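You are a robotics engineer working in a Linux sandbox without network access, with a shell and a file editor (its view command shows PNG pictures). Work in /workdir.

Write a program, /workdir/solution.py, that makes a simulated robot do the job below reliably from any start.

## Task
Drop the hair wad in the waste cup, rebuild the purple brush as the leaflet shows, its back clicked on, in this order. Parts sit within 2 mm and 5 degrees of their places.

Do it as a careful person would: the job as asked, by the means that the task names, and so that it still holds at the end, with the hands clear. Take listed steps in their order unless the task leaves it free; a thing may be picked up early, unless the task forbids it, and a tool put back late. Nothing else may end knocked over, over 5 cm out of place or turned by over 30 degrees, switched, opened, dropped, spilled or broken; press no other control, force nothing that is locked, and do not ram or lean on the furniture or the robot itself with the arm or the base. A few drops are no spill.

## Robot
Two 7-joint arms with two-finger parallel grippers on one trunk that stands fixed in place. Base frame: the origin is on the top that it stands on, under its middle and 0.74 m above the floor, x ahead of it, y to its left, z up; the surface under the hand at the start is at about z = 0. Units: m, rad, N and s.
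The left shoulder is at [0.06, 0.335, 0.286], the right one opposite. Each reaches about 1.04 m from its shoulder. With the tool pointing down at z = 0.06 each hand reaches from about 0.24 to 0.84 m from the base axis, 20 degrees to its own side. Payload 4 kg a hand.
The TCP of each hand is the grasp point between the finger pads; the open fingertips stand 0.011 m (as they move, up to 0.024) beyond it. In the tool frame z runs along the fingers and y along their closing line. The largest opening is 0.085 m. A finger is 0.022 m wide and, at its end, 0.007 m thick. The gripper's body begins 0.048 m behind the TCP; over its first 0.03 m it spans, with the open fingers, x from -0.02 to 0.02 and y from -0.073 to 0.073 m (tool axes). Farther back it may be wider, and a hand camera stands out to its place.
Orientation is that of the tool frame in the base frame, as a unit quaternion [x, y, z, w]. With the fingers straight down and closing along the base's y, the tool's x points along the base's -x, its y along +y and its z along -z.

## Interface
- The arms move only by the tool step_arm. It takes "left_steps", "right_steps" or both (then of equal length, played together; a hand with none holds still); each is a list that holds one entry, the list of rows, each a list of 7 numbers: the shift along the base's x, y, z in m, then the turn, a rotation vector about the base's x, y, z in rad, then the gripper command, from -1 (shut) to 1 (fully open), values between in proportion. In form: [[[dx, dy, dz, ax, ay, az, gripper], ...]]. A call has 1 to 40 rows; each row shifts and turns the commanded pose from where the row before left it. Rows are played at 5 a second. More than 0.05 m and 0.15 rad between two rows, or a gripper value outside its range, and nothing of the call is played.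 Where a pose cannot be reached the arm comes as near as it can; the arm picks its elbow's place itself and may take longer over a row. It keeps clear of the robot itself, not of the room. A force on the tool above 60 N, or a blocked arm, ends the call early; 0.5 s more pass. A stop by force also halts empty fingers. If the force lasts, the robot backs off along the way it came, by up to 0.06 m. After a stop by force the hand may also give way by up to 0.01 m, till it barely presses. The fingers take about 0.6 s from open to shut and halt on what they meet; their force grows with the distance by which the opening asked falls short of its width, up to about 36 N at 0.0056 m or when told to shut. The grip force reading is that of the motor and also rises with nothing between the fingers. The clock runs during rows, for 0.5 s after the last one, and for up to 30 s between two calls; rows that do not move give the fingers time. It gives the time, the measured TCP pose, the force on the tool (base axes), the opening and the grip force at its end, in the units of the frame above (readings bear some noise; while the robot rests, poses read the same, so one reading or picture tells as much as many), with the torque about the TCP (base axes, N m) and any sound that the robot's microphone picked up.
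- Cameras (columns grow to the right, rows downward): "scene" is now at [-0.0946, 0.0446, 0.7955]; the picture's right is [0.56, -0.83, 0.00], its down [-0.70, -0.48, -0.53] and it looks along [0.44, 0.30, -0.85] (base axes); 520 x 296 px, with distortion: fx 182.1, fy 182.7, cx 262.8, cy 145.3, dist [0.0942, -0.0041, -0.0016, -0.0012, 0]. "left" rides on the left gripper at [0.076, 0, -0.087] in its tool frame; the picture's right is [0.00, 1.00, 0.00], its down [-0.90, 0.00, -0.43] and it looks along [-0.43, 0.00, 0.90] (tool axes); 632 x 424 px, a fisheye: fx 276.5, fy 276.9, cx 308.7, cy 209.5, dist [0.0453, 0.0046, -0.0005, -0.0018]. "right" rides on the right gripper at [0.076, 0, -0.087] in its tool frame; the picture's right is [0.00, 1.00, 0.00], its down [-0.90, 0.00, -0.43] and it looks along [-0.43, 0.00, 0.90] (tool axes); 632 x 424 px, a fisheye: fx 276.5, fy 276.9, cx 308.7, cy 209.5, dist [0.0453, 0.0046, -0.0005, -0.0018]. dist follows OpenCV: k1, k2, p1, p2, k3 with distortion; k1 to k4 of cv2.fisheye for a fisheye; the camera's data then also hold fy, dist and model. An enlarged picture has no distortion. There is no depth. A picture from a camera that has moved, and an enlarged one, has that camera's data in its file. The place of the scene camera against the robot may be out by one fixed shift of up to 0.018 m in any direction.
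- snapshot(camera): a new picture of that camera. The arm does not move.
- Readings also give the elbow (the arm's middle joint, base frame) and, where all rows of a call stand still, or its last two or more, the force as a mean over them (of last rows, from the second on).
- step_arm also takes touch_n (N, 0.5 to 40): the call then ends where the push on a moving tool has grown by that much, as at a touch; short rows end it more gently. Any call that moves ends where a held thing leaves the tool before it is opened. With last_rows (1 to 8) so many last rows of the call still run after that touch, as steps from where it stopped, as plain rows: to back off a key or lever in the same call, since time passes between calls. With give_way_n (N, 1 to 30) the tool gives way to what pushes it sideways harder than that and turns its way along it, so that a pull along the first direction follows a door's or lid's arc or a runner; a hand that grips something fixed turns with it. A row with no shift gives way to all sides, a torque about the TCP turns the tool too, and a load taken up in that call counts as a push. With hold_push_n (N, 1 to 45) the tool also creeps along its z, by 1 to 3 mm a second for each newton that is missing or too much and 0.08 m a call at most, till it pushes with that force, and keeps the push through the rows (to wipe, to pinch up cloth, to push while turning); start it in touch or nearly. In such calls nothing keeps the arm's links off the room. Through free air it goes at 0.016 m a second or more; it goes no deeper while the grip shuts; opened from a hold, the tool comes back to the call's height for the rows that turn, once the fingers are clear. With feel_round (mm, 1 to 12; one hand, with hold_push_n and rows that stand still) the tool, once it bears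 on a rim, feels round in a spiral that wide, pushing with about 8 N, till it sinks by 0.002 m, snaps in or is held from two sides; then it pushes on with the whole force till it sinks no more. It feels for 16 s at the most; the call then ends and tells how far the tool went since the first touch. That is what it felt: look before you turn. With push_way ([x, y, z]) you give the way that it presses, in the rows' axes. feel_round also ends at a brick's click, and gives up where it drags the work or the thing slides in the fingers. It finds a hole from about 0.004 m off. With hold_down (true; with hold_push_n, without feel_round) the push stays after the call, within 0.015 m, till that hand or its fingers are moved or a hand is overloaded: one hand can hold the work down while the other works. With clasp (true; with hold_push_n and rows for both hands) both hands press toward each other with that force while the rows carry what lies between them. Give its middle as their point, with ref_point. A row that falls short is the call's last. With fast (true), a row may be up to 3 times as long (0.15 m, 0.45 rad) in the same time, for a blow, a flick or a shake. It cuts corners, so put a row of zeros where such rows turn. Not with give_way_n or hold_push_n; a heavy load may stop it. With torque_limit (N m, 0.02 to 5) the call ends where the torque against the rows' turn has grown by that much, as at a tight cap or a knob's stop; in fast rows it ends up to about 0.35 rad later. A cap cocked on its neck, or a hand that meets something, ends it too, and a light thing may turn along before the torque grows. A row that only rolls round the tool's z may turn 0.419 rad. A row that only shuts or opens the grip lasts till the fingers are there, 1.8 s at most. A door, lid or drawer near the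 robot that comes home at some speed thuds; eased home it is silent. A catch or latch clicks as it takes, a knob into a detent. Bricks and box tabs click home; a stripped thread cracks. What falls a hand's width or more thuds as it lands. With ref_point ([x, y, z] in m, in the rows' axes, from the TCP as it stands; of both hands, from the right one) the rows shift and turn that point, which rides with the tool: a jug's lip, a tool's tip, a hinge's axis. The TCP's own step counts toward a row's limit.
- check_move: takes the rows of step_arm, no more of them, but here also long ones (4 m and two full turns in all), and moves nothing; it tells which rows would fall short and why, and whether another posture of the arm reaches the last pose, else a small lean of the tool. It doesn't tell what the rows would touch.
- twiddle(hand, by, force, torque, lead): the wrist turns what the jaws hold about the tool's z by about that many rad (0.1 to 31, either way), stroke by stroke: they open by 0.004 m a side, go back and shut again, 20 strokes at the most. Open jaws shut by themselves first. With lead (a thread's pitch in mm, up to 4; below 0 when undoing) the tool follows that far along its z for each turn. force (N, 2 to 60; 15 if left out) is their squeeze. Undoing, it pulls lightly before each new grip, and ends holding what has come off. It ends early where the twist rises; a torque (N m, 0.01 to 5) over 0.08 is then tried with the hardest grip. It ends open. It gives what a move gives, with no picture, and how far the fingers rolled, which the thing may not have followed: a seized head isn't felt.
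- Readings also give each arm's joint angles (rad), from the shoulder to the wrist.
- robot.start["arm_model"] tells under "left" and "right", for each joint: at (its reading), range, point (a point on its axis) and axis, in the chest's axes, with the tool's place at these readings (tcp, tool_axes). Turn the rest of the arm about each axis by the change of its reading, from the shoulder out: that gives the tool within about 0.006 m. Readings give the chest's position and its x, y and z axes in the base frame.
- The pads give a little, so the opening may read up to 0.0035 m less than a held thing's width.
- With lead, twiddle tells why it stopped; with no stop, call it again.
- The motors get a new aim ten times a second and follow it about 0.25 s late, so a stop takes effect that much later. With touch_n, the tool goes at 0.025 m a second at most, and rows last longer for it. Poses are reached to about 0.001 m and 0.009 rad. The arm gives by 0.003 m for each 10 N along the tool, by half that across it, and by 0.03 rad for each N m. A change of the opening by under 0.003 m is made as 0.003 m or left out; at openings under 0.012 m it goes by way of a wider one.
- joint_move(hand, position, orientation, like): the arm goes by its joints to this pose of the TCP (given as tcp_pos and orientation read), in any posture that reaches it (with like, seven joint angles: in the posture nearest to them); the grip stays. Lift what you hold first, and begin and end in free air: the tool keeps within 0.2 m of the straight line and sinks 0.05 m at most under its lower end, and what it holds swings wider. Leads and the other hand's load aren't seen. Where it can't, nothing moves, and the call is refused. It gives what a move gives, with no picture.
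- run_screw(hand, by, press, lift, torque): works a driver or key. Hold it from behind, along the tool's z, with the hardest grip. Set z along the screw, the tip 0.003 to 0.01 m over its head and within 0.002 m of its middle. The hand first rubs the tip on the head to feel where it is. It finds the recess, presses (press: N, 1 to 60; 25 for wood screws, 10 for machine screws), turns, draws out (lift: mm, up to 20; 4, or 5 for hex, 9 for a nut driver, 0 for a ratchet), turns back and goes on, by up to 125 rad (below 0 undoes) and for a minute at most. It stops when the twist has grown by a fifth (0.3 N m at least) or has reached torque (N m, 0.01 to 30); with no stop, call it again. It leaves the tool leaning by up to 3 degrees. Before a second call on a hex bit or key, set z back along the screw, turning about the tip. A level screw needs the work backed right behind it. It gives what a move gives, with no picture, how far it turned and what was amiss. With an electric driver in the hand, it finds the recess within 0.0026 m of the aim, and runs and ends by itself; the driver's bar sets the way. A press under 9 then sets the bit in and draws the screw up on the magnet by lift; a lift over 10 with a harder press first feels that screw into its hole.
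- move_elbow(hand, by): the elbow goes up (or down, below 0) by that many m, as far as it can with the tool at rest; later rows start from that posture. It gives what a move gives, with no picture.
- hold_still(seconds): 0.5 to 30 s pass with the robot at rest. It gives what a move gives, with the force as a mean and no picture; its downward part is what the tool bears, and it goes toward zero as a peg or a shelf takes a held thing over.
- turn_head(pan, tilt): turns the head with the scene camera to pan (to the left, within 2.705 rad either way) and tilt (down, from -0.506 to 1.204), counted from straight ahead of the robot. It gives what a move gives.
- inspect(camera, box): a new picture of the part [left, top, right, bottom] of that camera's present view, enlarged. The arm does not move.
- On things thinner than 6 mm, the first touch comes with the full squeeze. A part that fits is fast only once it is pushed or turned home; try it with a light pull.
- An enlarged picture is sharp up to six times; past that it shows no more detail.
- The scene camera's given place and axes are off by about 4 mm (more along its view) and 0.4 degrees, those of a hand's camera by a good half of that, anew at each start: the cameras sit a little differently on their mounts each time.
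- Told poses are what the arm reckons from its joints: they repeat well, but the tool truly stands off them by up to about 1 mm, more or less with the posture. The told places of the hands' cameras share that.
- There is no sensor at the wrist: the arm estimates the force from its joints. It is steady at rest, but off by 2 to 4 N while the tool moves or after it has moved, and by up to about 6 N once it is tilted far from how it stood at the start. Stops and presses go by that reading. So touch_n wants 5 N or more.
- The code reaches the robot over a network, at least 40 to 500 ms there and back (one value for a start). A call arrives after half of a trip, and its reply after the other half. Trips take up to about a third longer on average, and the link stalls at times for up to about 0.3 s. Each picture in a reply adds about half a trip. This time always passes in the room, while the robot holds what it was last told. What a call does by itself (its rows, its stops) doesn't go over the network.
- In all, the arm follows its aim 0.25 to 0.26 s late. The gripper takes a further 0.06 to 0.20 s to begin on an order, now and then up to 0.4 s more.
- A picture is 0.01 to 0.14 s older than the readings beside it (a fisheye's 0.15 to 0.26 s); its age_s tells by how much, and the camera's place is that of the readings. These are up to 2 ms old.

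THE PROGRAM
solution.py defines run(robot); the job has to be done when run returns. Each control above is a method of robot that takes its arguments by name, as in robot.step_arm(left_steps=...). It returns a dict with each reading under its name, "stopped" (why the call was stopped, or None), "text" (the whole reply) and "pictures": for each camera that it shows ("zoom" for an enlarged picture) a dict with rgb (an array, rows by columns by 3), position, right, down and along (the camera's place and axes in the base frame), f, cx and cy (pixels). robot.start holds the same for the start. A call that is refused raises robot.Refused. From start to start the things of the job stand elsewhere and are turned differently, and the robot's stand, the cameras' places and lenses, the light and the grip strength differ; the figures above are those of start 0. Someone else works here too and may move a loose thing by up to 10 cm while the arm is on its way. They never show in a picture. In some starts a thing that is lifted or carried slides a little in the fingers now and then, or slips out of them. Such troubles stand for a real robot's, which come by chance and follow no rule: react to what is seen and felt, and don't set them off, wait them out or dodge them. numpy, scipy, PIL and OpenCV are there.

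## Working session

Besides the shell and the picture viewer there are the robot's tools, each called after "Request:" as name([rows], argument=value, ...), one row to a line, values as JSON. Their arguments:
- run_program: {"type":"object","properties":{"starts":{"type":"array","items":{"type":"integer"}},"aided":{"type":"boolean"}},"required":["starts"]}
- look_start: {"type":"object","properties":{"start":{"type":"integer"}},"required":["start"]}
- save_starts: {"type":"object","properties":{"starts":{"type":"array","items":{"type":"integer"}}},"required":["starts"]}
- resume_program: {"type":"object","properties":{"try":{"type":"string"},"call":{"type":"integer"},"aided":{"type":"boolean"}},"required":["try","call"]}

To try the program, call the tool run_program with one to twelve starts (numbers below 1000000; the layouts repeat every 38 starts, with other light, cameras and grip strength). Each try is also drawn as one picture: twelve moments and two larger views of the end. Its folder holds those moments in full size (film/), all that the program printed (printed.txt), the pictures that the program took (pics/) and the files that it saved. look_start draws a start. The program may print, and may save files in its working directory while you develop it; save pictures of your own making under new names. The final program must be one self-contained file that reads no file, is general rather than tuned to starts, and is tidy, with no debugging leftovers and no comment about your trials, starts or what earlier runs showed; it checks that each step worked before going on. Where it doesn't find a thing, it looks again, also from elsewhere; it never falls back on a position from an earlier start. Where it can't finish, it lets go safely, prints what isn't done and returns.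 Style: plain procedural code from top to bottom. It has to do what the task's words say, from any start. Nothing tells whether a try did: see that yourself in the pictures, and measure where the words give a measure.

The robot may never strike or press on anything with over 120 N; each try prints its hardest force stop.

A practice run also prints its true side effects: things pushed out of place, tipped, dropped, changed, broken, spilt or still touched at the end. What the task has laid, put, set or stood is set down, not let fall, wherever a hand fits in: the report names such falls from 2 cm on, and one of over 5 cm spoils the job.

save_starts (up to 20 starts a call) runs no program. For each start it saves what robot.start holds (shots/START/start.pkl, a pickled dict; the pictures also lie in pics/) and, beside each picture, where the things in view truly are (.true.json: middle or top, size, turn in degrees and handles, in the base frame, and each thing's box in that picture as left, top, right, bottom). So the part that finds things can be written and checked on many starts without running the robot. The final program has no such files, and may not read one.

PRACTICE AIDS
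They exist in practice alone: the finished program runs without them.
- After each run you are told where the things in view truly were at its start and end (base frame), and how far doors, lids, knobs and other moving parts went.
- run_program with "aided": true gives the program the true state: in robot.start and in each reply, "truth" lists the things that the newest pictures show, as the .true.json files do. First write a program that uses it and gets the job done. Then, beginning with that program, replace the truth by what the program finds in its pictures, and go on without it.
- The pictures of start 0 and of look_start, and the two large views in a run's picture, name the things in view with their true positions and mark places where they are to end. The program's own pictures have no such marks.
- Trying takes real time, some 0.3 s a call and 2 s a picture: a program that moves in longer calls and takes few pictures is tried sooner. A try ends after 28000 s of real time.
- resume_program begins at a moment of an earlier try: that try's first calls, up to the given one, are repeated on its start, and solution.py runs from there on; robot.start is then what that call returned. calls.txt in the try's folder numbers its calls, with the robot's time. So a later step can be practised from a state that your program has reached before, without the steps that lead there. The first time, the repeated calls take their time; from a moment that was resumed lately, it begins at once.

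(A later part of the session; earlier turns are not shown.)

```bash
cd /workdir; cat src/a_base.py
```

```text
"""Drop the hair wad in the waste cup, then rebuild the purple brush: cushion, ten pin rows, back.

A pose is a pair (position, rotation matrix) in the base frame. A thing's own x runs along its
length and its z is up. Lengths are in m; angles are in degrees where they are written as numbers.
"""
from collections import namedtuple
from itertools import product

import cv2
import numpy as np
from scipy.ndimage import gaussian_filter, gaussian_filter1d, map_coordinates
from scipy.optimize import least_squares
from scipy.spatial.transform import Rotation

UP = np.array([0.0, 0.0, 1.0])
DOWN = np.diag([-1.0, 1.0, -1.0])
SHOULDER = {"left": np.array([0.06, 0.33, 0.286]), "right": np.array([0.06, -0.33, 0.286])}
WRIST = 0.3095                                  # from the wrist's centre to the TCP
NEAREST, FARTHEST = 0.252, 0.72                 # the wrist's reach from its shoulder
CAMERA = np.array([0.076, 0.0, -0.087])         # a hand camera's place in the tool frame

BOARD_TOP = 0.012
HALF = {"cushion": (0.0455, 0.026, 0.008), "back": (0.049, 0.029, 0.007), "row": (0.041, 0.002, 0.0155),
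        "brush": (0.112, 0.022, 0.017), "wad": (0.041, 0.024, 0.011)}
# The things that are not one box, as several: (middle, yaw, half sizes).
SHAPES = {"brush": [((0.06, 0.0, 0.0), 0, (0.052, 0.024, 0.017)), ((-0.052, 0.0, -0.006), 0, (0.06, 0.015, 0.008))],
          "cup": [((0.0, 0.0, -0.025), yaw, (0.051, 0.021, 0.031)) for yaw in (0, 45, 90, 135)]}
TINTS = {"cushion": "red", "back": "purple", "wad": "hair"}
# Per thing: how high over its support it is looked for, and the least score that counts as seen.
LOOKS = {"frame": (0.028, 0.5), "cushion": (0.011, 0.4), "back": (0.008, 0.55),
         "brush": (0.014, 0.42), "wad": (0.012, 0.4), "cup": (0.055, 0.4)}
NECK, WAD_ON_BRUSH = np.array([-0.012, 0.0, 0.0]), np.array([0.073, 0.0, 0.025])    # in the brush's frame
GRIPS = {"cushion": (0.04, 0.056), "back": (0.05, 0.062), "row": (0.002, 0.0055), "brush": (0.009, 0.031),
         "wad": (0.012, 0.058)}                 # the widths that show a thing to be held
SPINE = (0.08, 0.084)                           # the same for a row that is gripped by its spine's ends
LEAN = 12                                       # the left hand's lean over the frame, to keep its wrist in reach
REST = {"left": np.array([0.34, 0.6, 0.25]), "right": np.array([0.32, -0.36, 0.25])}

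# A way to grip a thing: what speaks against it, the hand, its pose and opening on the way down, the
# widths that show a hold, by how much the fingertips may be stopped short by what lies below, and
# the thing's middle in the tool frame.
Grasp = namedtuple("Grasp", "cost hand tool opening widths slack load", defaults=[0.0, np.zeros(3)])

SEEN = {}                                       # each thing's pose as last seen
STOCK = set(range(10))                          # the holders whose rows have not been touched
NOW = {}                                        # the newest readings
SOUNDS = []                                     # what the microphone has picked up
HELD = {}                                       # for a hand that holds something, its grasp
MISSED = []                                     # the tool poses of grasps that failed
TRAIL = np.zeros(3)                             # where a held thing last was
OPENING = {"left": 0.085, "right": 0.085}       # the openings last asked for
MOUNT = np.zeros(6)                             # the left camera's shift and turn on its mount


class Setback(Exception):
    """A step went wrong, and may be tried again."""


# ---------------------------------------------------------------- poses

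def turn(vector):
    return Rotation.from_rotvec(vector).as_matrix()


def turn_between(a, b):
    return Rotation.from_matrix(b @ a.T).as_rotvec()


def yawed(degrees):
    return turn(UP * np.radians(degrees))


def yaw_of(R):
    return np.degrees(np.arctan2(R[1, 0], R[0, 0]))


def tilt_of(R):
    return np.degrees(np.arccos(np.clip(R[2, 2], -1, 1)))


def leaning(degrees):
    """The tool over a thing, closing across it, with the camera and the wrist toward its +x."""
    return yawed(180) @ turn([0, -np.radians(degrees), 0]) @ DOWN


def at(pose, points):
    """Points of a pose's own frame in the base frame."""
    return np.asarray(points, float) @ pose[1].T + pose[0]


def within(pose, points):
    """Points of the base frame in a pose's own frame."""
    return (np.asarray(points, float) - pose[0]) @ pose[1]


def shifted(pose, by):
    return pose[0] + by, pose[1]


def nudged(pose, change):
    """A pose shifted and turned in its own axes by six numbers."""
    return at(pose, change[:3]), pose[1] @ turn(change[3:])


def reversed_(pose):
    return pose[0], pose[1] @ yawed(180)


def backed(tool, distance):
    """A tool pose drawn back along the fingers."""
    return at(tool, [0, 0, -distance]), tool[1]


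def relative(tool, pose):
    return within(tool, pose[0]), tool[1].T @ pose[1]


def attached(tool, held):
    """The pose of a thing that has a pose in the frame of a tool."""
    return at(tool, held[0]), tool[1] @ held[1]


def carrying(held, pose):
    """The tool's pose that brings a thing, held at a pose in the tool frame, to a pose."""
    R = pose[1] @ held[1].T
    return pose[0] - R @ held[0], R


def unit(vector):
    return vector / np.linalg.norm(vector)


def block(half, count=9):
    """A grid of points that fills a box."""
    return np.stack(np.meshgrid(*[np.linspace(-1, 1, n) for n in (count, count, 3)]), -1).reshape(-1, 3) * half


def grid(along, heights):
    """Points in the upright plane through a thing's length, from its middle."""
    return np.array([[x, 0.0, z] for x in along for z in heights])


# ---------------------------------------------------------------- arms

def tcp(hand):
    return np.array(NOW[hand + "_tcp_pos"], float), Rotation.from_quat(NOW[hand + "_orientation"]).as_matrix()


def wrist(hand, pose):
    return at(pose, [0, 0, -WRIST]) - SHOULDER[hand]


def reach(hand, pose):
    return np.linalg.norm(wrist(hand, pose))


def bearing(hand, pose):
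    return np.arctan2(*wrist(hand, pose)[1::-1])


def roll_and_lean(hand, pose):
    """The tool's turn about the vertical, wound as the last joint's range allows, and its lean."""
    axis = np.cross(-UP, pose[1][:, 2])
    sine = np.linalg.norm(axis)
    lean = axis * np.arctan2(sine, -pose[1][2, 2]) / max(sine, 1e-9)
    roll = np.radians(yaw_of(turn(-lean) @ pose[1] @ DOWN)) - bearing(hand, pose)
    return roll % (2 * np.pi) - 2 * np.pi + bearing(hand, pose), lean


def reachable(hand, pose):
    unwound = np.degrees(bearing(hand, pose) - roll_and_lean(hand, pose)[0])
    return NEAREST < reach(hand, pose) < FARTHEST and 15 < unwound < 345


def rows_along(poses):
    return [np.r_[b[0] - a[0], turn_between(a[1], b[1])] for a, b in zip(poses, poses[1:])]


def poses_between(hand, start, end, step):
    """Poses a row apart along a straight line, bowed out where the wrist would come too near its shoulder."""
    (roll0, lean0), (roll1, lean1) = roll_and_lean(hand, start), roll_and_lean(hand, end)
    nearest = min(NEAREST + 0.004, reach(hand, start), reach(hand, end))
    swing = abs(roll1 - roll0) + np.linalg.norm(lean1 - lean0)
    count = int(max(np.linalg.norm(end[0] - start[0]) / step, swing / 0.14)) + 1
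    while True:
        poses = []
        for t in np.arange(1, count) / count:
            R = turn(lean0 + t * (lean1 - lean0)) @ turn(UP * (roll0 + t * (roll1 - roll0))) @ DOWN
            pose = start[0] + t * (end[0] - start[0]), R
            while reach(hand, pose) < nearest - 0.001:
                pose = shifted(pose, 0.002 * unit(wrist(hand, pose) * [1, 1, 0]))
            poses.append(pose)
        if np.all(np.linalg.norm(np.reshape(rows_along([start, *poses, end]), (-1, 2, 3)), axis=2) < [0.049, 0.148]):
            return poses + [end]
        count += 1


def path(hand, stops, step):
    poses = [tcp(hand)]
    for stop in stops:
        if stop is stops[-1] or np.abs(rows_along([poses[-1], stop])).max() > 0.002:
            poses += poses_between(hand, poses[-1], stop, step)
    return poses


def steps(hand, rows):
    command = float(np.clip(2 * OPENING[hand] / 0.085 - 1, -1, 1))
    return {hand + "_steps": [[[float(v) for v in row] + [command] for row in rows]]}


def play(robot, hand, rows, **options):
    """Play rows; tell whether all of them ran."""
    for first in range(0, len(rows), 40):
        reply = robot.step_arm(**steps(hand, rows[first:first + 40]), **options)
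        NOW.update(reply)
        SOUNDS.append(str(reply.get("heard")))
        if hand in HELD:
            TRAIL[:] = tcp(hand)[0]
        if NOW["stopped"]:
            return False
    return True


def heard(*words):
    return any(word in sound for word in words for sound in SOUNDS)


def go(robot, hand, *stops, step=0.04, **options):
    return play(robot, hand, rows_along(path(hand, stops, step)), **options)


def grip(robot, hand, opening):
    OPENING[hand] = opening
    play(robot, hand, [np.zeros(6)])
    return NOW[hand + "_gripper_width"]


def unfold(robot, hand, pose):
    """Come down from the wall shelf, then go to a pose in the plain, elbow-up posture."""
    down = (pose[0] - tcp(hand)[0]) * [1, 0, 1]
    play(robot, hand, [np.r_[down / 8, 0, 0, 0]] * 8)
    side = -1 if hand == "left" else 1
    spin = np.pi - bearing(hand, pose) + roll_and_lean(hand, pose)[0]
    posture = [side * bearing(hand, pose), 0.2, 0.0, 1.7, 0.0, 1.25, side * spin]
    NOW.update(robot.joint_move(hand=hand, position=pose[0].tolist(), like=[float(q) for q in posture],
                                orientation=Rotation.from_matrix(pose[1]).as_quat().tolist()))
    if NOW["stopped"]:
        raise Setback(NOW["stopped"])
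```

```bash
cd /workdir; cat src/b_see.py src/b2_comb.py
```

```text
# ---------------------------------------------------------------- pictures

def camera_pose(picture):
    axes = np.c_[picture["right"], picture["down"], picture["along"]]
    return nudged((np.array(picture["position"]), axes), picture.get("mount", MOUNT))


def project(picture, points):
    x, y, z = np.moveaxis(within(camera_pose(picture), points), -1, 0)
    if picture.get("model") != "fisheye":
        return np.stack([picture["cx"] + picture["f"] * x / z, picture["cy"] + picture["f"] * y / z], -1)
    radius = np.hypot(x, y) + 1e-12
    angle = np.arctan2(radius, z)
    scale = angle * np.polyval(np.r_[picture["dist"][::-1], 1], angle ** 2) / radius
    return np.stack([picture["cx"] + picture["f"] * x * scale, picture["cy"] + picture["fy"] * y * scale], -1)


def colours(picture, pixels):
    """The colours at a two-dimensional array of pixel places."""
    return cv2.remap(picture["rgb"].astype(np.float32), pixels.astype(np.float32), None, cv2.INTER_LINEAR,
                     borderMode=cv2.BORDER_REPLICATE)


def in_view(picture, pixels):
    height, width = picture["rgb"].shape[:2]
    u, v = pixels[..., 0], pixels[..., 1]
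    inside = (u > 2) & (v > 2) & (u < width - 3) & (v < height - 3)
    if picture.get("model") == "fisheye":
        inside &= np.hypot(u - picture["cx"], v - picture["cy"]) < 1.13 * picture["f"]
    return inside


def look(robot):
    play(robot, "left", [np.zeros(6)])
    return dict(robot.snapshot(camera="left")["pictures"]["left"])


def look_closely(robot, points):
    """An enlarged picture round these points."""
    play(robot, "left", [np.zeros(6)])
    first = robot.start["pictures"]["left"]
    then = np.array(robot.start["left_tcp_pos"]), Rotation.from_quat(robot.start["left_orientation"]).as_matrix()
    pixels = project(first, at(then, within(tcp("left"), points)))
    size = np.array(first["rgb"].shape[1::-1])
    half = np.clip(np.ptp(pixels, axis=0).max() / 2 + 14, 53, size[1] / 2 - 1)
    middle = np.clip((pixels.min(0) + pixels.max(0)) / 2, half, size - half)
    box = [int(v) for v in np.r_[middle - half, middle + half]]
    return dict(robot.inspect(camera="left", box=box)["pictures"]["zoom"])


# ---------------------------------------------------------------- finding things

def ramp(value, low, high):
    return np.clip((value - low) / (high - low), 0, 1).astype(np.float32)


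def tint_map(picture, tint):
    """How much each pixel of a whole picture has a tint, from 0 to 1."""
    maps = picture.setdefault("maps", {})
    if not maps:
        red, green, blue = np.moveaxis(np.log(cv2.GaussianBlur(picture["rgb"].astype(np.float32), (0, 0), 0.7) + 4), -1, 0)
        red, blue = red - green, blue - green
        light = green - cv2.medianBlur((40 * green).astype(np.uint8), 151) / 40
        grain = cv2.blur(np.abs(green - cv2.medianBlur(green, 5)), (7, 7))
        maps["red"] = ramp(red, 0.25, 0.45)
        maps["purple"] = ramp(np.minimum(red + blue, blue), -0.07, 0.13)
        maps["blue"] = ramp(blue - red, 0.1, 0.3)
        maps["yellow"] = ramp(blue, -0.2, -0.55) * ramp(blue, -0.85, -0.7) * ramp(light, -0.5, -0.1)
        maps["white"] = ramp(blue, -0.35, -0.05) * ramp(blue, 0.25, 0.15) * ramp(light, -0.5, 0.1)
        maps["hair"] = (ramp(light, -0.3, -0.7) * ramp(grain, 0.012, 0.03) * ramp(red - blue, 0.15, 0.3)
                        * ramp(red - blue, 1.0, 0.8))
        maps["litter"] = np.maximum.reduce([maps["red"], ramp(blue, 0.05, 0.15), ramp(blue, -0.5, -0.6), maps["hair"]])
    return maps[tint]


def slab(x, y, half_length, half_width, middle=0.0):
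    return (np.abs(x - middle) <= half_length) & (np.abs(y) <= half_width)


def pattern(name, x, y):
    """Where a thing shows which tint, seen from above: (tint, area with it, area without it)."""
    if name == "brush":
        shaft = slab(x, y, 0.04, 0.011, -0.07) | slab(x, y, 0.007, 0.011, 0.012)
        band = slab(x, y, 0.015, 0.009, -0.012)
        return [("yellow", shaft, slab(x, y, 0.07, 0.022, -0.05)), ("white", band, slab(x, y, 0.04, 0.018, -0.02))]
    if name == "cup":
        return [("blue", np.hypot(x, y) < 0.052, np.hypot(x, y) < 0.066)]
    if name == "frame":
        rim = slab(x, y, 0.049, 0.029) & ~slab(x, y, 0.043, 0.023)
        return [("purple", rim, slab(x, y, 0.056, 0.036)),
                ("purple", slab(x, y, 0.035, 0.011, -0.14), slab(x, y, 0.035, 0.025, -0.14))]
    length, width, _ = HALF[name]
    return [(TINTS[name], slab(x, y, length, width), slab(x, y, length + 0.01, width + 0.01))]


def match(picture, name, centre, span, yaws, step):
    """The best level pose for a thing's pattern within a span round a centre, and its score."""
    size = int({"brush": 0.125, "frame": 0.18}.get(name, 0.07) / step)
    count = int(span / step) + size
    x, y = np.mgrid[-count:count + 1, -count:count + 1] * step
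    pixels = project(picture, centre + np.stack([x, y, 0 * x], -1)).astype(np.float32)
    seen = in_view(picture, pixels)
    near = slice(count - size, count + size + 1)
    views = {tint: seen * cv2.remap(tint_map(picture, tint), pixels, None, cv2.INTER_LINEAR)
             for tint, _, _ in pattern(name, 0.0, 0.0)}
    best = -1.0, None
    for yaw in yaws:
        cos, sin = np.cos(np.radians(yaw)), np.sin(np.radians(yaw))
        parts = pattern(name, (cos * x + sin * y)[near, near], (cos * y - sin * x)[near, near])
        scores = 1.0
        for tint, inner, outer in parts:
            kernel = inner / inner.sum() - (outer & ~inner) / (outer & ~inner).sum()
            contrast = cv2.matchTemplate(views[tint], kernel.astype(np.float32), cv2.TM_CCORR)
            scores = scores * np.maximum(contrast, 0) ** (1 / len(parts))
        i, j = np.unravel_index(np.argmax(scores), scores.shape)
        if scores[i, j] > best[0]:
            best = scores[i, j], (centre + [x[i + size, 0], y[0, j + size], 0], yawed(yaw))
    return best


def search(picture, name, near, span):
    """The level pose of a thing that lies within a span of a point, or None where it is not seen."""
    height, least = LOOKS[name]
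    turns = {"cup": 1, "brush": 360, "frame": 360}.get(name, 180)
    _, (place, R) = match(picture, name, np.r_[near[:2], floor(near) + height], span, range(0, turns, 5), 0.003)
    if np.abs(place - near)[:2].max() > span - 0.004:
        return None
    ray = place - camera_pose(picture)[0]
    yaws = [0] if name == "cup" else yaw_of(R) + np.arange(-5, 5.1)
    found = []
    for rise in 0.0, 0.017, 0.034:
        centre = place + ray / ray[2] * (floor(place) + height + rise - place[2])
        score, pose = match(picture, name, centre, 0.008, yaws, 0.001)
        found.append((score - 3 * rise, pose))
        if not overlaps(name, pose):
            break
    score, pose = max(found, key=lambda option: option[0])
    return pose if score > least else None


# ---------------------------------------------------------------- things that lie askew

def scattered(near, ranges):
    """Many random poses round a point, within ranges of x, y, z, yaw, pitch and roll."""
    guesses = np.random.default_rng(0).uniform(-1, 1, (20000, 6)) * ranges
    return near + guesses[:, :3], Rotation.from_euler("ZYX", guesses[:, 3:]).as_matrix()


def evolve(rate, poses, spread, rounds):
    """Improve many poses by trial: the best rated are copied with ever smaller random changes. The best comes first."""
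    random = np.random.default_rng(0)
    for shrink in 0.85 ** np.arange(rounds):
        best = np.argsort(-rate(poses))[np.arange(2000) % 100]
        change = random.normal(size=(2000, 6)) * spread * shrink * (random.random((2000, 6)) < 0.5)
        change[:100] = 0
        poses = poses[0][best] + (poses[1][best] @ change[:, :3, None])[..., 0], poses[1][best] @ turn(change[:, 3:])
    return poses


def mean_at(picture, name, poses, points):
    """For each of many poses, the mean of a picture's map over some of its points."""
    pixels = project(picture, poses[0][:, None] + points @ poses[1].transpose(0, 2, 1))
    return map_coordinates(picture[name], [pixels[..., 1], pixels[..., 0]], order=1).mean(1)


def rate_box(pictures, half, poses):
    """For a box at many poses, the evidence within its outline in pictures, summed face by face."""
    total, face = 0.0, np.array(list(product((-1, 1), *[np.linspace(-0.85, 0.85, 5)] * 2)))
    for picture, axis in product(pictures, range(3)):
        rays = poses[0] - picture["position"]
        area = np.abs(np.sum(poses[1][:, :, axis] * rays, 1)) / np.linalg.norm(rays, axis=1) ** 3 / half[axis]
        total = total + area * mean_at(picture, "evidence", poses, np.roll(face, axis, 1) * half)
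    return total


def loose_box(pictures, name, near):
    """The pose of the wad, the cushion or the back, however it lies near a point, from its tint in several pictures."""
    maps = [dict(picture, evidence=gaussian_filter(tint_map(picture, TINTS[name]), 2) - 0.4) for picture in pictures]
    poses = scattered(near, [0.03, 0.03, 0.03, np.pi, 1.0, np.pi / 2])
    places, turns = evolve(lambda poses: rate_box(maps, HALF[name], poses), poses, [0.006] * 3 + [0.3, 0.2, 0.2], 18)
    return places[0], turns[0] if turns[0, 2, 2] > 0 else turns[0] @ DOWN


# ---------------------------------------------------------------- measuring by edges

def outline(rings, eye, sides=(0, 1, 2, 3), hole=False):
    """Points on the silhouette of a stack of rectangles (half length, half width, height), seen from
    an eye in their own frame, each with its edge's direction and the way out of the material."""
    rings = np.array(rings)
    edges = []
    for side in sides:
        axis, sign = side % 2, 1 if side < 2 else -1
        slope = (rings[:, axis] - sign * eye[axis]) / (eye[2] - rings[:, 2])
        ring = rings[np.argmin(slope) if hole else np.argmax(slope)]
        out, along = sign * np.eye(3)[axis], np.eye(3)[1 - axis]
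        for t in np.linspace(-1, 1, 24 if axis else 14) * (rings[:, 1 - axis].min() - 0.005):
            edges.append([out * ring[axis] + along * t + UP * ring[2], along, -out if hole else out])
    return edges


def edges_of(name, eye, opening):
    """A thing's edges; the cushion is no wider than the opening of the fingers that squash it."""
    if name == "frame":
        edges = (outline([(0.049, 0.0292, 0.0)], eye, sides=(1, 3))
                 + outline([(0.0428, 0.024, 0.0), (0.0428, 0.024, -0.006)], eye, hole=True))
    elif name == "cushion":
        rings = np.array([(0.0457, 0.026, 0.008), (0.0457, 0.026, 0.0), (0.041, 0.0198, -0.008)])
        edges = outline(rings * [1, min(1.0, opening / 0.052), 1], eye)
    else:
        edges = outline([(0.0465, 0.0268, 0.007), (0.0478, 0.028, 0.0062), (0.0485, 0.0287, 0.004),
                         (0.049, 0.0287, -0.007)], eye)
    return np.moveaxis(np.array(edges), 1, 0)


def edge_tint(name, rgb):
    red, green, blue = np.moveaxis(rgb, -1, 0)
    if name == "cushion":
        return (red - np.maximum(green, blue)) / (red + green + 20)
    return (blue - green) / (blue + green + 20)


def trace(picture, name, pose, edges, span):
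    """For each edge point the pixel, within a span across the edge, where the thing's tint ends;
    with the picture's way across the edge there, and whether the edge is clear."""
    points, along, out = edges
    pixels = project(picture, at(pose, points))
    tangent = project(picture, at(pose, points + 0.001 * along)) - pixels
    tangent /= np.linalg.norm(tangent, axis=1)[:, None]
    normal = tangent[:, ::-1] * [-1, 1]
    normal *= np.sign(np.sum(normal * (project(picture, at(pose, points + 0.001 * out)) - pixels), 1))[:, None]
    pitch = max(0.5, span * picture["f"] / np.linalg.norm(pose[0] - picture["position"]) / 14)
    offsets = np.arange(-26, 27) * pitch
    line = pixels[:, None] + offsets[:, None] * normal[:, None]
    profile = np.mean([colours(picture, line + k * tangent[:, None]) for k in (-3, -1.5, 0, 1.5, 3)], 0)
    tint = gaussian_filter1d(edge_tint(name, profile), 2, axis=1)
    drop = tint[:, 6:-18] - tint[:, 18:-6]
    index = np.argmax(drop, 1) + 12
    window = np.take_along_axis(profile, (index[:, None] + np.arange(-10, 11))[..., None], 1) ** 2.2
    outside = window[:, -3:].mean(1, keepdims=True)
    contrast = window[:, :3].mean(1, keepdims=True) - outside
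    share = np.clip(np.sum((window - outside) * contrast, 2) / (np.sum(contrast ** 2, 2) + 1e-9), 0, 1)
    found = pixels + (offsets[index] + (share.sum(1) - 10.5) * pitch)[:, None] * normal
    return found, normal, (drop.max(1) > 0.05) & in_view(picture, found)


def softened(misfits, span):
    """Misfits in units of their doubt, the large ones toned down. A whole edge is good to about 0.2 mm."""
    return misfits / (1 + (6 * misfits / span) ** 2) ** 0.25 / 0.001


def fit(pictures, name, guess, doubt, spans=(0.008, 0.004, 0.002, 0.001), mount_doubt=1e-6):
    """Fit a thing's pose, and the camera's place on its mount, to the thing's edges in pictures.
    The doubts are how far the guesses may be out. Gives the pose, the mount and the share of edge that fits."""
    start = np.r_[np.zeros(6), MOUNT]
    doubts = np.r_[doubt, np.ones(6) * mount_doubt]
    state = start
    for span in spans:
        pose, traced = nudged(guess, state[:6]), []
        for picture in pictures:
            picture = dict(picture, mount=state[6:])
            edges = edges_of(name, within(pose, camera_pose(picture)[0]), picture.get("squeezed", 0.085))
            scale = np.linalg.norm(pose[0] - picture["position"]) / picture["f"]
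            traced.append((picture, edges[0], scale) + trace(picture, name, pose, edges, span))

        def misfits(values):
            moved = nudged(guess, values[:6])
            return np.concatenate([
                scale * np.sum((project(dict(seen, mount=values[6:]), at(moved, points)) - found) * normal, 1)[clear]
                for seen, points, scale, found, normal, clear in traced])

        state = least_squares(lambda values: np.r_[softened(misfits(values), span), (values - start) / doubts],
                              state, x_scale=np.minimum(doubts, 0.001)).x
    share = np.sum(np.abs(misfits(state)) < 0.0006) / sum(len(item[1]) for item in traced)
    return nudged(guess, state[:6]), state[6:], share


# ---------------------------------------------------------------- seeing pin rows

def greyness(rgb):
    """How much colours are of the rows' neutral grey, from 0 to 1."""
    red, green, blue = np.moveaxis(rgb, -1, 0)
    return ramp((np.abs(red - green) + np.abs(blue - green)) / (green + 10), 0.45, 0.15) * ramp(green, 25, 60)


def sampled(picture, pose, x, y):
    """The colours on a grid level with the top of a row at this pose."""
    x, y = np.meshgrid(x, y, indexing="ij")
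    return colours(picture, project(picture, at(pose, np.stack([x, y, 0 * x + 0.0155], -1))))


def spine_at(picture, pose):
    """The pose of a row that stands within 6 mm to either side of a pose, or None."""
    across = np.arange(-98, 99) * 0.0001
    profile = np.log(sampled(picture, pose, np.linspace(-0.036, 0.03, 23), across).min(-1) + 8).mean(0)
    left, middle, right = [np.correlate(profile, np.repeat(weights, 11) / 11 / sum(weights)) for weights in (
        [1, 1, 0, 0, 0, 0, 0], [0, 0, 1, 1, 1, 0, 0], [0, 0, 0, 0, 0, 1, 1])]
    best = np.argmax(2 * middle - left - right)
    if middle[best] - max(left[best], right[best]) < 0.22:
        return None
    return shifted(pose, pose[1][:, 1] * across[best + 38])


def bar_end(picture, point, half, way):
    """The pixel, near a point, where a grey bar of this half width ends, going up (-1) or down (1) the
    picture; and how clear that end is. A pin, being thin, may also lean to either side."""
    along, across = np.mgrid[-130:131, -50:51] * 0.0001
    scale = picture["f"] / within(camera_pose(picture), point)[2]
    pixels = project(picture, point) + scale * np.stack([across, way * along], -1)
    x, y = along[110:-110, 22:-22], np.abs(across[110:-110, 22:-22])
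    grey = greyness(colours(picture, pixels))
    before, beyond, beside = [cv2.matchTemplate(grey, (area / area.sum()).astype(np.float32), cv2.TM_CCORR) for area in (
        (y < half) & (x < 0), (y < half) & (x > 0), (np.abs(y - half - 0.0005) < 0.0003) & (x < 0))]
    scores = before - np.maximum(beyond, beside) if half < 0.001 else before * (before - beyond) * (np.arange(45) == 22)
    i, j = np.unravel_index(np.argmax(scores), scores.shape)
    return pixels[i + 20, j + 28], scores[i, j]


def fit_ends(picture, guess):
    """The pose of a row in the fingers, from its nearest pin's tip and the two ends of its spine."""
    points = np.array([[0.0375, 0.0, -0.0308], [0.041, 0.0, -0.003], [-0.041, 0.0, 0.0]])
    top = shifted(guess, 0.0155 * guess[1][:, 2])
    found, scores = zip(*[bar_end(picture, point, *bar) for point, bar in zip(
        at(top, points), [(0.0006, -1), (0.0018, -1), (0.0012, 1)])])
    doubts = np.array([0.003, 0.0003, 0.003, 0.05, 0.06, 0.001])
    blur = 0.001 * picture["f"]
    change = least_squares(lambda change: np.r_[
        (project(picture, at(nudged(top, change), points)) - found).ravel() / blur, change / doubts],
        np.zeros(6), x_scale=doubts).x
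    top = nudged(top, change)
    return shifted(top, -0.0155 * top[1][:, 2]), np.array(scores)


def stripe_maps(picture, near, known):
    """A picture with maps of its fine relief and of its stripes, these as complex numbers with twice the
    angle across them. The stripes of known things, given as (corners, direction), are left out."""
    millimetre = 0.001 * picture["f"] / np.linalg.norm(near - picture["position"])
    light = np.log(picture["rgb"].min(2) + 8.0)
    fine, coarse, broad = [gaussian_filter(light, size * millimetre) for size in (0.3, 0.8, 2.5)]
    slope = (np.gradient(fine - coarse, axis=1) + 1j * np.gradient(fine - coarse, axis=0)) * millimetre
    stripes = gaussian_filter(slope ** 2 / (np.abs(slope) ** 2 + 0.0006), millimetre)
    for corners, direction in known:
        if within(camera_pose(picture), corners)[:, 2].min() > 0.05:
            area = cv2.fillConvexPoly(np.zeros(light.shape), cv2.convexHull(np.int32(project(picture, corners))), 1)
            u, v = project(picture, corners.mean(0) + 0.001 * direction) - project(picture, corners.mean(0))
            stripes[(area > 0) & (np.abs(np.angle(stripes / (v - 1j * u) ** 2)) < 0.8)] = 0
    return dict(picture, relief=np.tanh(6 * (fine - broad)), stripes=stripes)


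def rate_stripes(picture, poses):
    """How well a picture's stripes agree with the pins, and with the spine, of rows at many poses."""
    def agreement(points, axis):
        across = (project(picture, poses[0] + 0.001 * poses[1][:, :, axis]) - project(picture, poses[0])) @ [1j, -1]
        return (mean_at(picture, "stripes", poses, points) * np.exp(-2j * np.angle(across))).real

    pins = agreement(grid(np.linspace(-0.036, 0.036, 8), (-0.0125, -0.0015, 0.0095)), 2)
    beyond = agreement(np.r_[grid((-0.042, 0.042), (-0.005, 0.005)), grid(np.linspace(-0.03, 0.03, 4), [-0.0185])], 2)
    return pins - 0.3 * np.maximum(beyond, 0), agreement(grid(np.linspace(-0.038, 0.038, 8), [0.015]), 0)


def rate_relief(picture, poses):
    """How much lighter a picture is on the pins, and on the spine, of rows at many poses than beside them."""
    places, heights = np.arange(-10, 11) * 0.0037, (-0.0135, -0.0025, 0.0085)
    pins, gaps, beyond, spine = [mean_at(picture, "relief", poses, points) for points in (
        grid(places, heights), grid(places[1:] - 0.00185, heights),
        np.r_[grid(places, [-0.017]), grid((-0.0407, 0.0407), (-0.01, -0.005, 0.0, 0.005))],
        grid(np.linspace(-0.04, 0.04, 12), [0.014]))]
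    return (pins - gaps) / 2 - 0.3 * np.maximum(beyond, 0), spine


def rate_row(pictures, rate, poses):
    """How well pictures show the pins, and the spine, of rows at many poses; a view of the pins counts as it faces them."""
    rays = poses[0] - np.array([[picture["position"]] for picture in pictures])
    facing = np.abs(np.sum(poses[1][:, :, 1] * rays, 2)) / np.linalg.norm(rays, axis=2)
    pins, spine = np.moveaxis([rate(picture, poses) for picture in pictures], 1, 0)
    return np.sum(facing * pins + 0.3 * spine, 0) / np.sum(facing + 0.3, 0), np.average(pins, 0, facing)


def loose_row(pictures, near, known):
    """The pose of the middle of a pin row that lies any way round within 8 cm of a point, or None."""
    for _ in range(3):
        maps = [stripe_maps(picture, near, known) for picture in pictures]
        poses = scattered(near, [0.08, 0.08, 0.025, np.pi, 0.3, np.pi])
        poses = evolve(lambda poses: rate_row(maps, rate_stripes, poses)[0], poses, [0.012, 0.008, 0.008, 0.5, 0.2, 0.2], 16)
        poses = evolve(lambda poses: rate_row(maps, rate_relief, poses)[0], poses, [0.003, 0.001, 0.001, 0.06, 0.03, 0.03], 12)
        pose = poses[0][0], poses[1][0]
        if rate_row(maps, rate_relief, poses)[1][0] > 0.12:
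            return pose
        known = known + [(at(pose, block((0.045, 0.003, 0.019), 2)), pose[1][:, 2])]
    return None
```

```bash
cd /workdir; cat src/c_plan.py
```

```text
# ---------------------------------------------------------------- the table and what is on it

def floor(points):
    """The height of the frame, the board or the table under these points."""
    if "frame" not in SEEN:
        return BOARD_TOP
    x, y, _ = np.moveaxis(within(SEEN["frame"], points), -1, 0)
    return np.select([slab(x, y, 0.049, 0.029), slab(x, y + 0.055, 0.35, 0.12, -0.0445)], [0.04, BOARD_TOP], 0.0)


def holder(index):
    """The pose of the middle of a row that stands in a holder, with x pointing away from the frame."""
    return nudged(SEEN["frame"], np.array([0.0355 - 0.042 * index, -0.107, -0.0125, 0, 0, -np.pi / 2]))


def handle():
    return shifted(SEEN["frame"], SEEN["frame"][1] @ [-0.115, 0.0, 0.003]), (0.066, 0.015, 0.009)


def obstacles(name):
    """Boxes (pose, half sizes) round the fixtures, and round the loose things other than this one."""
    frame = SEEN["frame"]
    boxes = [((at(frame, middle), frame[1]), half) for middle, half in [
        ([0.0, 0.0, -0.09], (1.0, 1.0, 0.05)),                      # the table
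        ([-0.0445, -0.055, -0.04], (0.35, 0.12, 0.012)),            # the board
        ([0.0, 0.0, -0.014], (0.055, 0.034, 0.014)),                # the cradle
        ([-0.13, 0.0, -0.014], (0.016, 0.021, 0.017))]]             # the handle's rest
    boxes += [(shifted(holder(index), -0.0155 * UP), (0.0425, 0.0055, 0.013)) for index in range(10)]
    boxes += [(holder(index), HALF["row"]) for index in STOCK] + [handle()]
    for other in set(SEEN) - {name, "frame"}:
        for middle, yaw, half in SHAPES.get(other) or [(np.zeros(3), 0, HALF[other])]:
            boxes.append((attached(SEEN[other], (middle, yawed(yaw))), half))
    return boxes


def gap(points, boxes):
    """The least distance of each set of points from boxes; below zero inside one."""
    return np.min([np.max(np.abs(within(pose, points)) - half, axis=-1).min(-1) for pose, half in boxes], axis=0)


def leaflet_gap(points):
    """The least distance of points from the space behind the board where the leaflet's tent stands."""
    x, y, z = np.moveaxis(within(SEEN["frame"], points), -1, 0)
    return np.max([y + 0.205 + 0.364 * z, z - 0.235, -0.375 - x], axis=0).min()


def overlaps(name, pose):
    """Whether a thing at this pose would run into others, and so must lie on top of them."""
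    if name not in HALF or "frame" not in SEEN:
        return False
    return gap(at(pose, block(HALF[name], 21) * [0.9, 0.4, 0] + 0.004 * UP), obstacles(name)) < 0


# ---------------------------------------------------------------- moving about and looking round

def route(hand, pose, height):
    """The stops on the way to a pose: up to a height, across, and down. A way that passes the
    board's end takes the hand, or its load, over the middle of that end, well clear of the leaflet."""
    stops = [shifted(end, UP * max(0.0, height - end[0][2])) for end in (tcp(hand), pose)]
    if "frame" in SEEN:
        gate, load = at(SEEN["frame"], [-0.43, -0.055, 0.0]), HELD[hand].load if hand in HELD else np.zeros(3)
        if (stops[0][0][1] > gate[1] + 0.1) != (stops[1][0][1] > gate[1] + 0.1):
            passing = min(poses_between(hand, *stops, 0.01), key=lambda stop: abs(stop[0][1] - gate[1]))
            stops.insert(1, shifted(passing, [min(0.0, gate[0] - at(passing, load)[0]), 0.0, 0.0]))
    return stops + [pose]


def has_way(robot, hand, *stops):
    """Whether the robot's own joints and body let a hand go by these stops."""
    poses = path(hand, stops, 0.04)
    rows = rows_along(poses[:-1:len(poses) // 39 + 1] + poses[-1:])
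    return "every row is in reach" in robot.check_move(**steps(hand, rows))["text"]


def travel(robot, hand, pose, height=0.13):
    if not go(robot, hand, *route(hand, pose, height)):
        why = NOW["stopped"]
        go(robot, hand, shifted(tcp(hand), 0.03 * UP))
        raise Setback(why)
    if np.linalg.norm(tcp(hand)[0] - pose[0]) > 0.01:
        raise Setback(f"the {hand} hand fell short")
    if abs(NOW[hand + "_joint angles"][2]) > 0.8:
        NOW.update(robot.move_elbow(hand=hand, by=0.3))


def rest(robot, hand):
    if np.linalg.norm(tcp(hand)[0] - REST[hand]) > 0.02:
        travel(robot, hand, (REST[hand], leaning(0)), 0.16)


def viewpoint(pose, lean, distance):
    """The left tool's pose that shows a thing clear of the fingers and their load, from as near as arm and leaflet allow."""
    R, shape = pose[1] @ leaning(lean), hand_points(OPENING["left"])
    sight = unit(np.array([-0.05 if "left" in HELD else -0.27, 0.0, 1.0]))
    for far in np.arange(distance, 0.4, 0.01):
        tool = pose[0] - R @ (CAMERA + far * sight), R
        if reachable("left", tool) and leaflet_gap(at(tool, shape)) > 0:
            return far, tool
    return np.inf, None


def go_to_view(robot, pose, distance, yaws=(0, 180), leans=(0, 15, -15, 30)):
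    """Bring the left camera over a thing, from the best of these sides and with the best of these leans."""
    rest(robot, "right")
    options = [(*viewpoint((pose[0], pose[1] @ yawed(yaw)), lean, distance), lean) for yaw in yaws for lean in leans]
    for _, tool, _ in sorted(options, key=lambda option: option[0] + 0.0015 * abs(option[2] - leans[0])):
        if tool is not None and has_way(robot, "left", *route("left", tool, 0.13)):
            return travel(robot, "left", tool)
    raise Setback("the left hand can't get a view")


def survey(robot, names, spots=((0.335, 0.47), (0.335, 0.12), (0.4, 0.7), (0.45, -0.1), (0.27, 0.3), (0.45, 0.3))):
    """Look over the table from above, from one spot after another, till these things are seen."""
    for x, y in spots:
        missing = [name for name in names if name not in SEEN]
        if not missing:
            return
        rest(robot, "right")
        travel(robot, "left", (np.array([x, y, 0.27]), leaning(0)))
        picture = look(robot)
        for name in missing:
            pose = search(picture, name, np.array([x, y, 0.0]), 0.3)
            if pose is not None:
                SEEN[name] = pose
    missing = [name for name in names if name not in SEEN]
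    if missing:
        raise Setback("not found: " + ", ".join(missing))


def find(robot, name, distance=0.2):
    """Look at a thing from close by, following it if it is not where it was."""
    for _ in range(4):
        survey(robot, [name])
        before = SEEN.pop(name)
        go_to_view(robot, (before[0], yawed(yaw_of(before[1]))), distance)
        picture = look(robot)
        if name == "cushion" and "back" in SEEN:
            SEEN["back"] = search(picture, "back", before[0], 0.13) or SEEN["back"]
        pose = search(picture, name, before[0], 0.13)
        if pose is not None:
            SEEN[name] = pose
            if np.linalg.norm((pose[0] - before[0])[:2]) < 0.025:
                return pose
    raise Setback(f"lost sight of the {name}")


def find_brush(robot):
    """The yellow brush's pose; where it overlaps other things, views from both its sides give its height and slope."""
    level = find(robot, "brush", 0.26)
    if not overlaps("brush", (np.r_[level[0][:2], floor(level[0]) + LOOKS["brush"][0]], level[1])):
        return level
    eyes, rays, normals = [], [], []
    for yaws in (90, 60, 120), (-90, -60, -120):
        go_to_view(robot, level, 0.26, yaws, (10, -5))
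        picture = look(robot)
        pose = search(picture, "brush", level[0], 0.06)
        if pose is None:
            return level
        eyes.append(camera_pose(picture)[0])
        rays.append(pose[0] - eyes[-1])
        normals.append(np.cross(rays[-1], pose[1][:, 0]))
    lengths = np.linalg.lstsq(np.c_[rays[0], -rays[1]], eyes[1] - eyes[0], rcond=None)[0]
    along = unit(np.cross(*normals))
    along *= np.sign(along @ level[1][:, 0])
    across = unit(np.cross(UP, along))
    SEEN["brush"] = np.mean(eyes + lengths[:, None] * rays, axis=0), np.c_[along, across, np.cross(along, across)]
    return SEEN["brush"]


def views_round(robot, point, take_picture):
    """Pictures of a point from three sides."""
    grip(robot, "left", 0.085)
    pictures = []
    for yaw in -120, 0, 120:
        go_to_view(robot, (point, yawed(yaw)), 0.2, (0, 20, -20), (15, 0, -15))
        pictures.append(take_picture(robot))
    return pictures


def locate(robot, name):
    """The pose of the wad, the cushion or the back, however it lies."""
    near = np.r_[find(robot, name)[0][:2], 0.03]
    SEEN[name] = loose_box(views_round(robot, near, look), name, near)
    return SEEN[name]


def calibrate(robot):
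    """Find the empty frame's exact place, and how the left camera sits on its mount, from views all round."""
    survey(robot, ["frame"])
    frame, pictures = SEEN["frame"], []
    for yaw, lean, distance, aside in (180, -10, 0.18, 0.0), (-90, 15, 0.17, -0.085), (-90, 15, 0.17, 0.085), (0, LEAN, 0.15, 0.0):
        tool = viewpoint((at(frame, [aside, 0.0, 0.0]), frame[1] @ yawed(yaw)), lean, distance)[1]
        if tool is not None:
            travel(robot, "left", tool, 0.1)
            pictures.append(look_closely(robot, at(frame, block((0.06, 0.04, 0.0)))))
    pose, mount, share = fit(pictures, "frame", frame, [0.01, 0.01, 0.0003, 0.001, 0.001, 0.05],
                             (0.006, 0.004, 0.002, 0.001, 0.001), np.array([0.003] * 3 + [0.004] * 3))
    if share < 0.6:
        del SEEN["frame"]
        raise Setback("the views of the frame don't agree")
    SEEN["frame"], MOUNT[:] = pose, mount


def free_spot(robot, name):
    """A place for a thing on the bare table beside the board, long enough for the brush, that both hands reach."""
    beside = at(SEEN["frame"], [-0.5, -0.18, 0.0]) * [1, 1, 0]
    rest(robot, "right")
    travel(robot, "left", (beside + [-0.03, 0.03, 0.27], leaning(0)))
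    picture = look(robot)
    for x, y in sorted(product(np.arange(-4, 5) * 0.02, np.arange(-10, 2) * 0.02), key=np.linalg.norm):
        spot = beside + [x, y, 0.0]
        area = spot + block((0.13, 0.07, 0.0), 30)
        pixels = project(picture, area)[None].astype(np.float32)
        littered = cv2.remap(tint_map(picture, "litter"), pixels, None, cv2.INTER_LINEAR) * in_view(picture, pixels)
        if name in SEEN:
            littered *= gap(area[:, None], [(SEEN[name], HALF[name])]) > 0.03
        far_end = spot + [0.08, 0.0, 0.05], leaning(0)
        if littered.mean() < 0.004 and not floor(area).any() and reachable("left", far_end):
            return spot
    raise Setback("no free place on the table")


# ---------------------------------------------------------------- taking and putting down

def fingertip(opening):
    """How far the fingertips stand beyond the TCP."""
    return np.sqrt(0.057 ** 2 - (opening / 2 - 0.0063) ** 2) - 0.033


def hand_points(opening):
    """Points in the tool frame on the fingers, which thicken away from their tips, and on knuckles, camera and wrist."""
    fingers = [[x, side * (opening / 2 + y * (0.007 + 0.45 * back)), fingertip(opening) - back] for x, side, y, back in product(
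        np.linspace(-0.011, 0.011, 5), (-1, 1), (0.0, 0.5, 1.0), (0.0, 0.008, 0.018, 0.03, 0.045))]
    knuckles = product((-0.02, 0.02), np.linspace(-1, 1, 5) * (0.056 + 0.2 * opening), [-0.055])
    return np.array([*fingers, *knuckles, *product([0.1], (-0.02, 0.02), [-0.085]),
                     *product((-0.04, 0.04), (-0.04, 0.04), (-0.1, -0.2))])


def gripping(pose, point, lean, width):
    """The tool's pose with its fingertips, shut on this width, at a point of a thing."""
    R = pose[1] @ leaning(lean)
    return at(pose, point) - R[:, 2] * fingertip(width), R


def approaches(axis):
    """Tool orientations that close about along an axis, each with what speaks against it and its skew."""
    for levelling, lean, side in product((0.0, 0.5, 1.0), np.radians(np.arange(-45, 46, 7.5)), (-1, 1)):
        closing = side * unit(axis * [1, 1, 1.001 - levelling])
        along = turn(closing * lean) @ unit(closing * closing[2] - UP)
        skew = np.linalg.norm(np.cross(axis, closing))
        if skew < 0.45 and along[2] < -0.7 and (skew > 0.05 or not levelling):
            yield 12 * skew ** 2 + 2 * np.arccos(-along[2]), skew, np.c_[np.cross(closing, along), closing, along]


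def grasps_on(pose, axis, points, opening, widths, slack=0.0, cost=0.0):
    """The left hand's grasps that close along one of a thing's own axes, the fingertips 7 mm past one of its points."""
    grasps, width = [], np.mean(widths)
    for (awkward, skew, R), point, aside in product(approaches(pose[1][:, axis]), points, [0.0] if axis else [0.0, -0.007, 0.007]):
        tool = at(pose, point) + R @ [aside, 0.0, skew * width / 2 + 0.007 - fingertip(width)], R
        grasps.append(Grasp(cost + awkward + 35 * (abs(point[0]) + abs(aside)), "left", tool, opening, widths, slack))
    return grasps


def swept(opening, width):
    """Points in the tool frame that the hand passes as it comes down open and shuts to a width."""
    return np.concatenate([hand_points(opening) - [0.0, 0.0, back] for back in (0.008, 0.02, 0.035)]
                          + [hand_points(narrower) for narrower in np.linspace(opening, width, 5)])


def best_grasp(robot, name, grasps):
    """The best of these grasps that is in reach and leaves room for the hand, or None."""
    grasps = [grasp for grasp in grasps if all(reachable(grasp.hand, backed(grasp.tool, back)) for back in (0.0, 0.04))]
    shapes = {sizes: swept(*sizes) for sizes in {(grasp.opening, grasp.widths[0]) for grasp in grasps}}
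    boxes, ranked = obstacles(name), []
    for grasp in grasps:
        points = at(backed(grasp.tool, grasp.slack), shapes[grasp.opening, grasp.widths[0]])
        room = gap(points, boxes)
        misses = sum(np.abs(at(grasp.tool, 0.04 * np.eye(3)) - at(tool, 0.04 * np.eye(3))).max() < 0.015 for tool in MISSED)
        if room > 0.001:
            crowding = 500 * max(0.0, 0.008 - room) + 200 * max(0.0, -leaflet_gap(points))
            ranked.append(grasp._replace(cost=grasp.cost + crowding + 1.5 * misses))
    for _ in range(min(len(ranked), 40)):
        best = min(ranked, key=lambda grasp: grasp.cost)
        if has_way(robot, best.hand, *route(best.hand, backed(best.tool, 0.04), 0.13), best.tool):
            return best
        ranked = [grasp._replace(cost=grasp.cost + np.allclose(grasp.tool[1], best.tool[1]))
                  for grasp in ranked if grasp is not best]
    return None


def holds(hand):
    return HELD[hand].widths[0] < NOW[hand + "_gripper_width"] < HELD[hand].widths[1]


def let_go(robot, hand, opening):
    HELD.pop(hand, None)
    grip(robot, hand, opening)
    go(robot, hand, backed(tcp(hand), 0.045), step=0.015)


def close_on(robot, grasp):
    """Come down along the fingers and grip."""
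    hand, tool = grasp.hand, grasp.tool
    grip(robot, hand, grasp.opening)
    nearby = np.linalg.norm((tool[0] - tcp(hand)[0])[:2]) < 0.025 and np.allclose(tool[1], tcp(hand)[1], atol=0.3)
    travel(robot, hand, backed(tool, 0.04), 0.0 if nearby else 0.13)
    touched = not go(robot, hand, tool, step=0.005, touch_n=7)
    if within(tool, tcp(hand)[0])[2] > -max(0.004, grasp.slack):
        growth = fingertip(np.mean(grasp.widths)) - fingertip(grasp.opening) - 0.0015
        if touched and growth > 0.001:
            go(robot, hand, backed(tcp(hand), growth))
        HELD[hand] = grasp
        grip(robot, hand, 0.0)
        if holds(hand):
            return
    MISSED.append(tool)
    let_go(robot, hand, grasp.opening)
    raise Setback(f"the {hand} hand missed its grip")


def take(robot, name, pose, grasps):
    """Grip a thing with the best of these grasps; gives the hand, and the thing's pose in its tool frame."""
    grasp = best_grasp(robot, name, grasps)
    if grasp is None:
        raise Setback(f"no room to grip the {name}")
    close_on(robot, grasp._replace(load=within(grasp.tool, pose[0])))
    return grasp.hand, relative(tcp(grasp.hand), pose)


def lift(robot, hand, name, pose):
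    """Lift a gripped thing, drawing it out first where it lies under the handle."""
    (bar, half), points = handle(), at(pose, block(HALF[name], 21))
    low = points[points[:, 2] < bar[0][2] - half[2]]
    if len(low) and gap(low * [1, 1, 0] + bar[0] * UP, [(bar, half)]) < 0.003:
        nearest = at(bar, [np.clip(within(bar, pose[0])[0], -half[0], half[0]), 0, 0])
        raised = shifted(tcp(hand), 0.002 * UP)
        go(robot, hand, raised, shifted(raised, 0.025 * unit((pose[0] - nearest) * [1, 1, 0])), step=0.005, touch_n=8)
    if not go(robot, hand, shifted(tcp(hand), 0.03 * UP), step=0.005, touch_n=10):
        MISSED.append(HELD[hand].tool)
        raise Setback(f"the {name} did not come up")


def carry(robot, hand, name, pose, height):
    """Travel with a thing in the hand; it counts as unseen from here on."""
    SEEN.pop(name, None)
    if holds(hand):
        travel(robot, hand, pose, height)
    if not holds(hand):
        raise Setback(f"the {name} slipped out")


def set_down(robot, hand, tool):
    """Lower what is held to about a tool pose, till it touches, and let go."""
    if go(robot, hand, shifted(tool, 0.012 * UP), step=0.005, touch_n=8):
        go(robot, hand, shifted(tool, -0.012 * UP), step=0.002, touch_n=6)
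    let_go(robot, hand, HELD[hand].opening)


def put_back(robot):
    """Set down whatever the hands still hold where they took it."""
    for hand, grasp in list(HELD.items()):
        if grip(robot, hand, 0.0) > grasp.widths[0] / 2:
            go(robot, hand, *route(hand, shifted(grasp.tool, 0.04 * UP), 0.11))
            set_down(robot, hand, grasp.tool)
        HELD.pop(hand, None)
```

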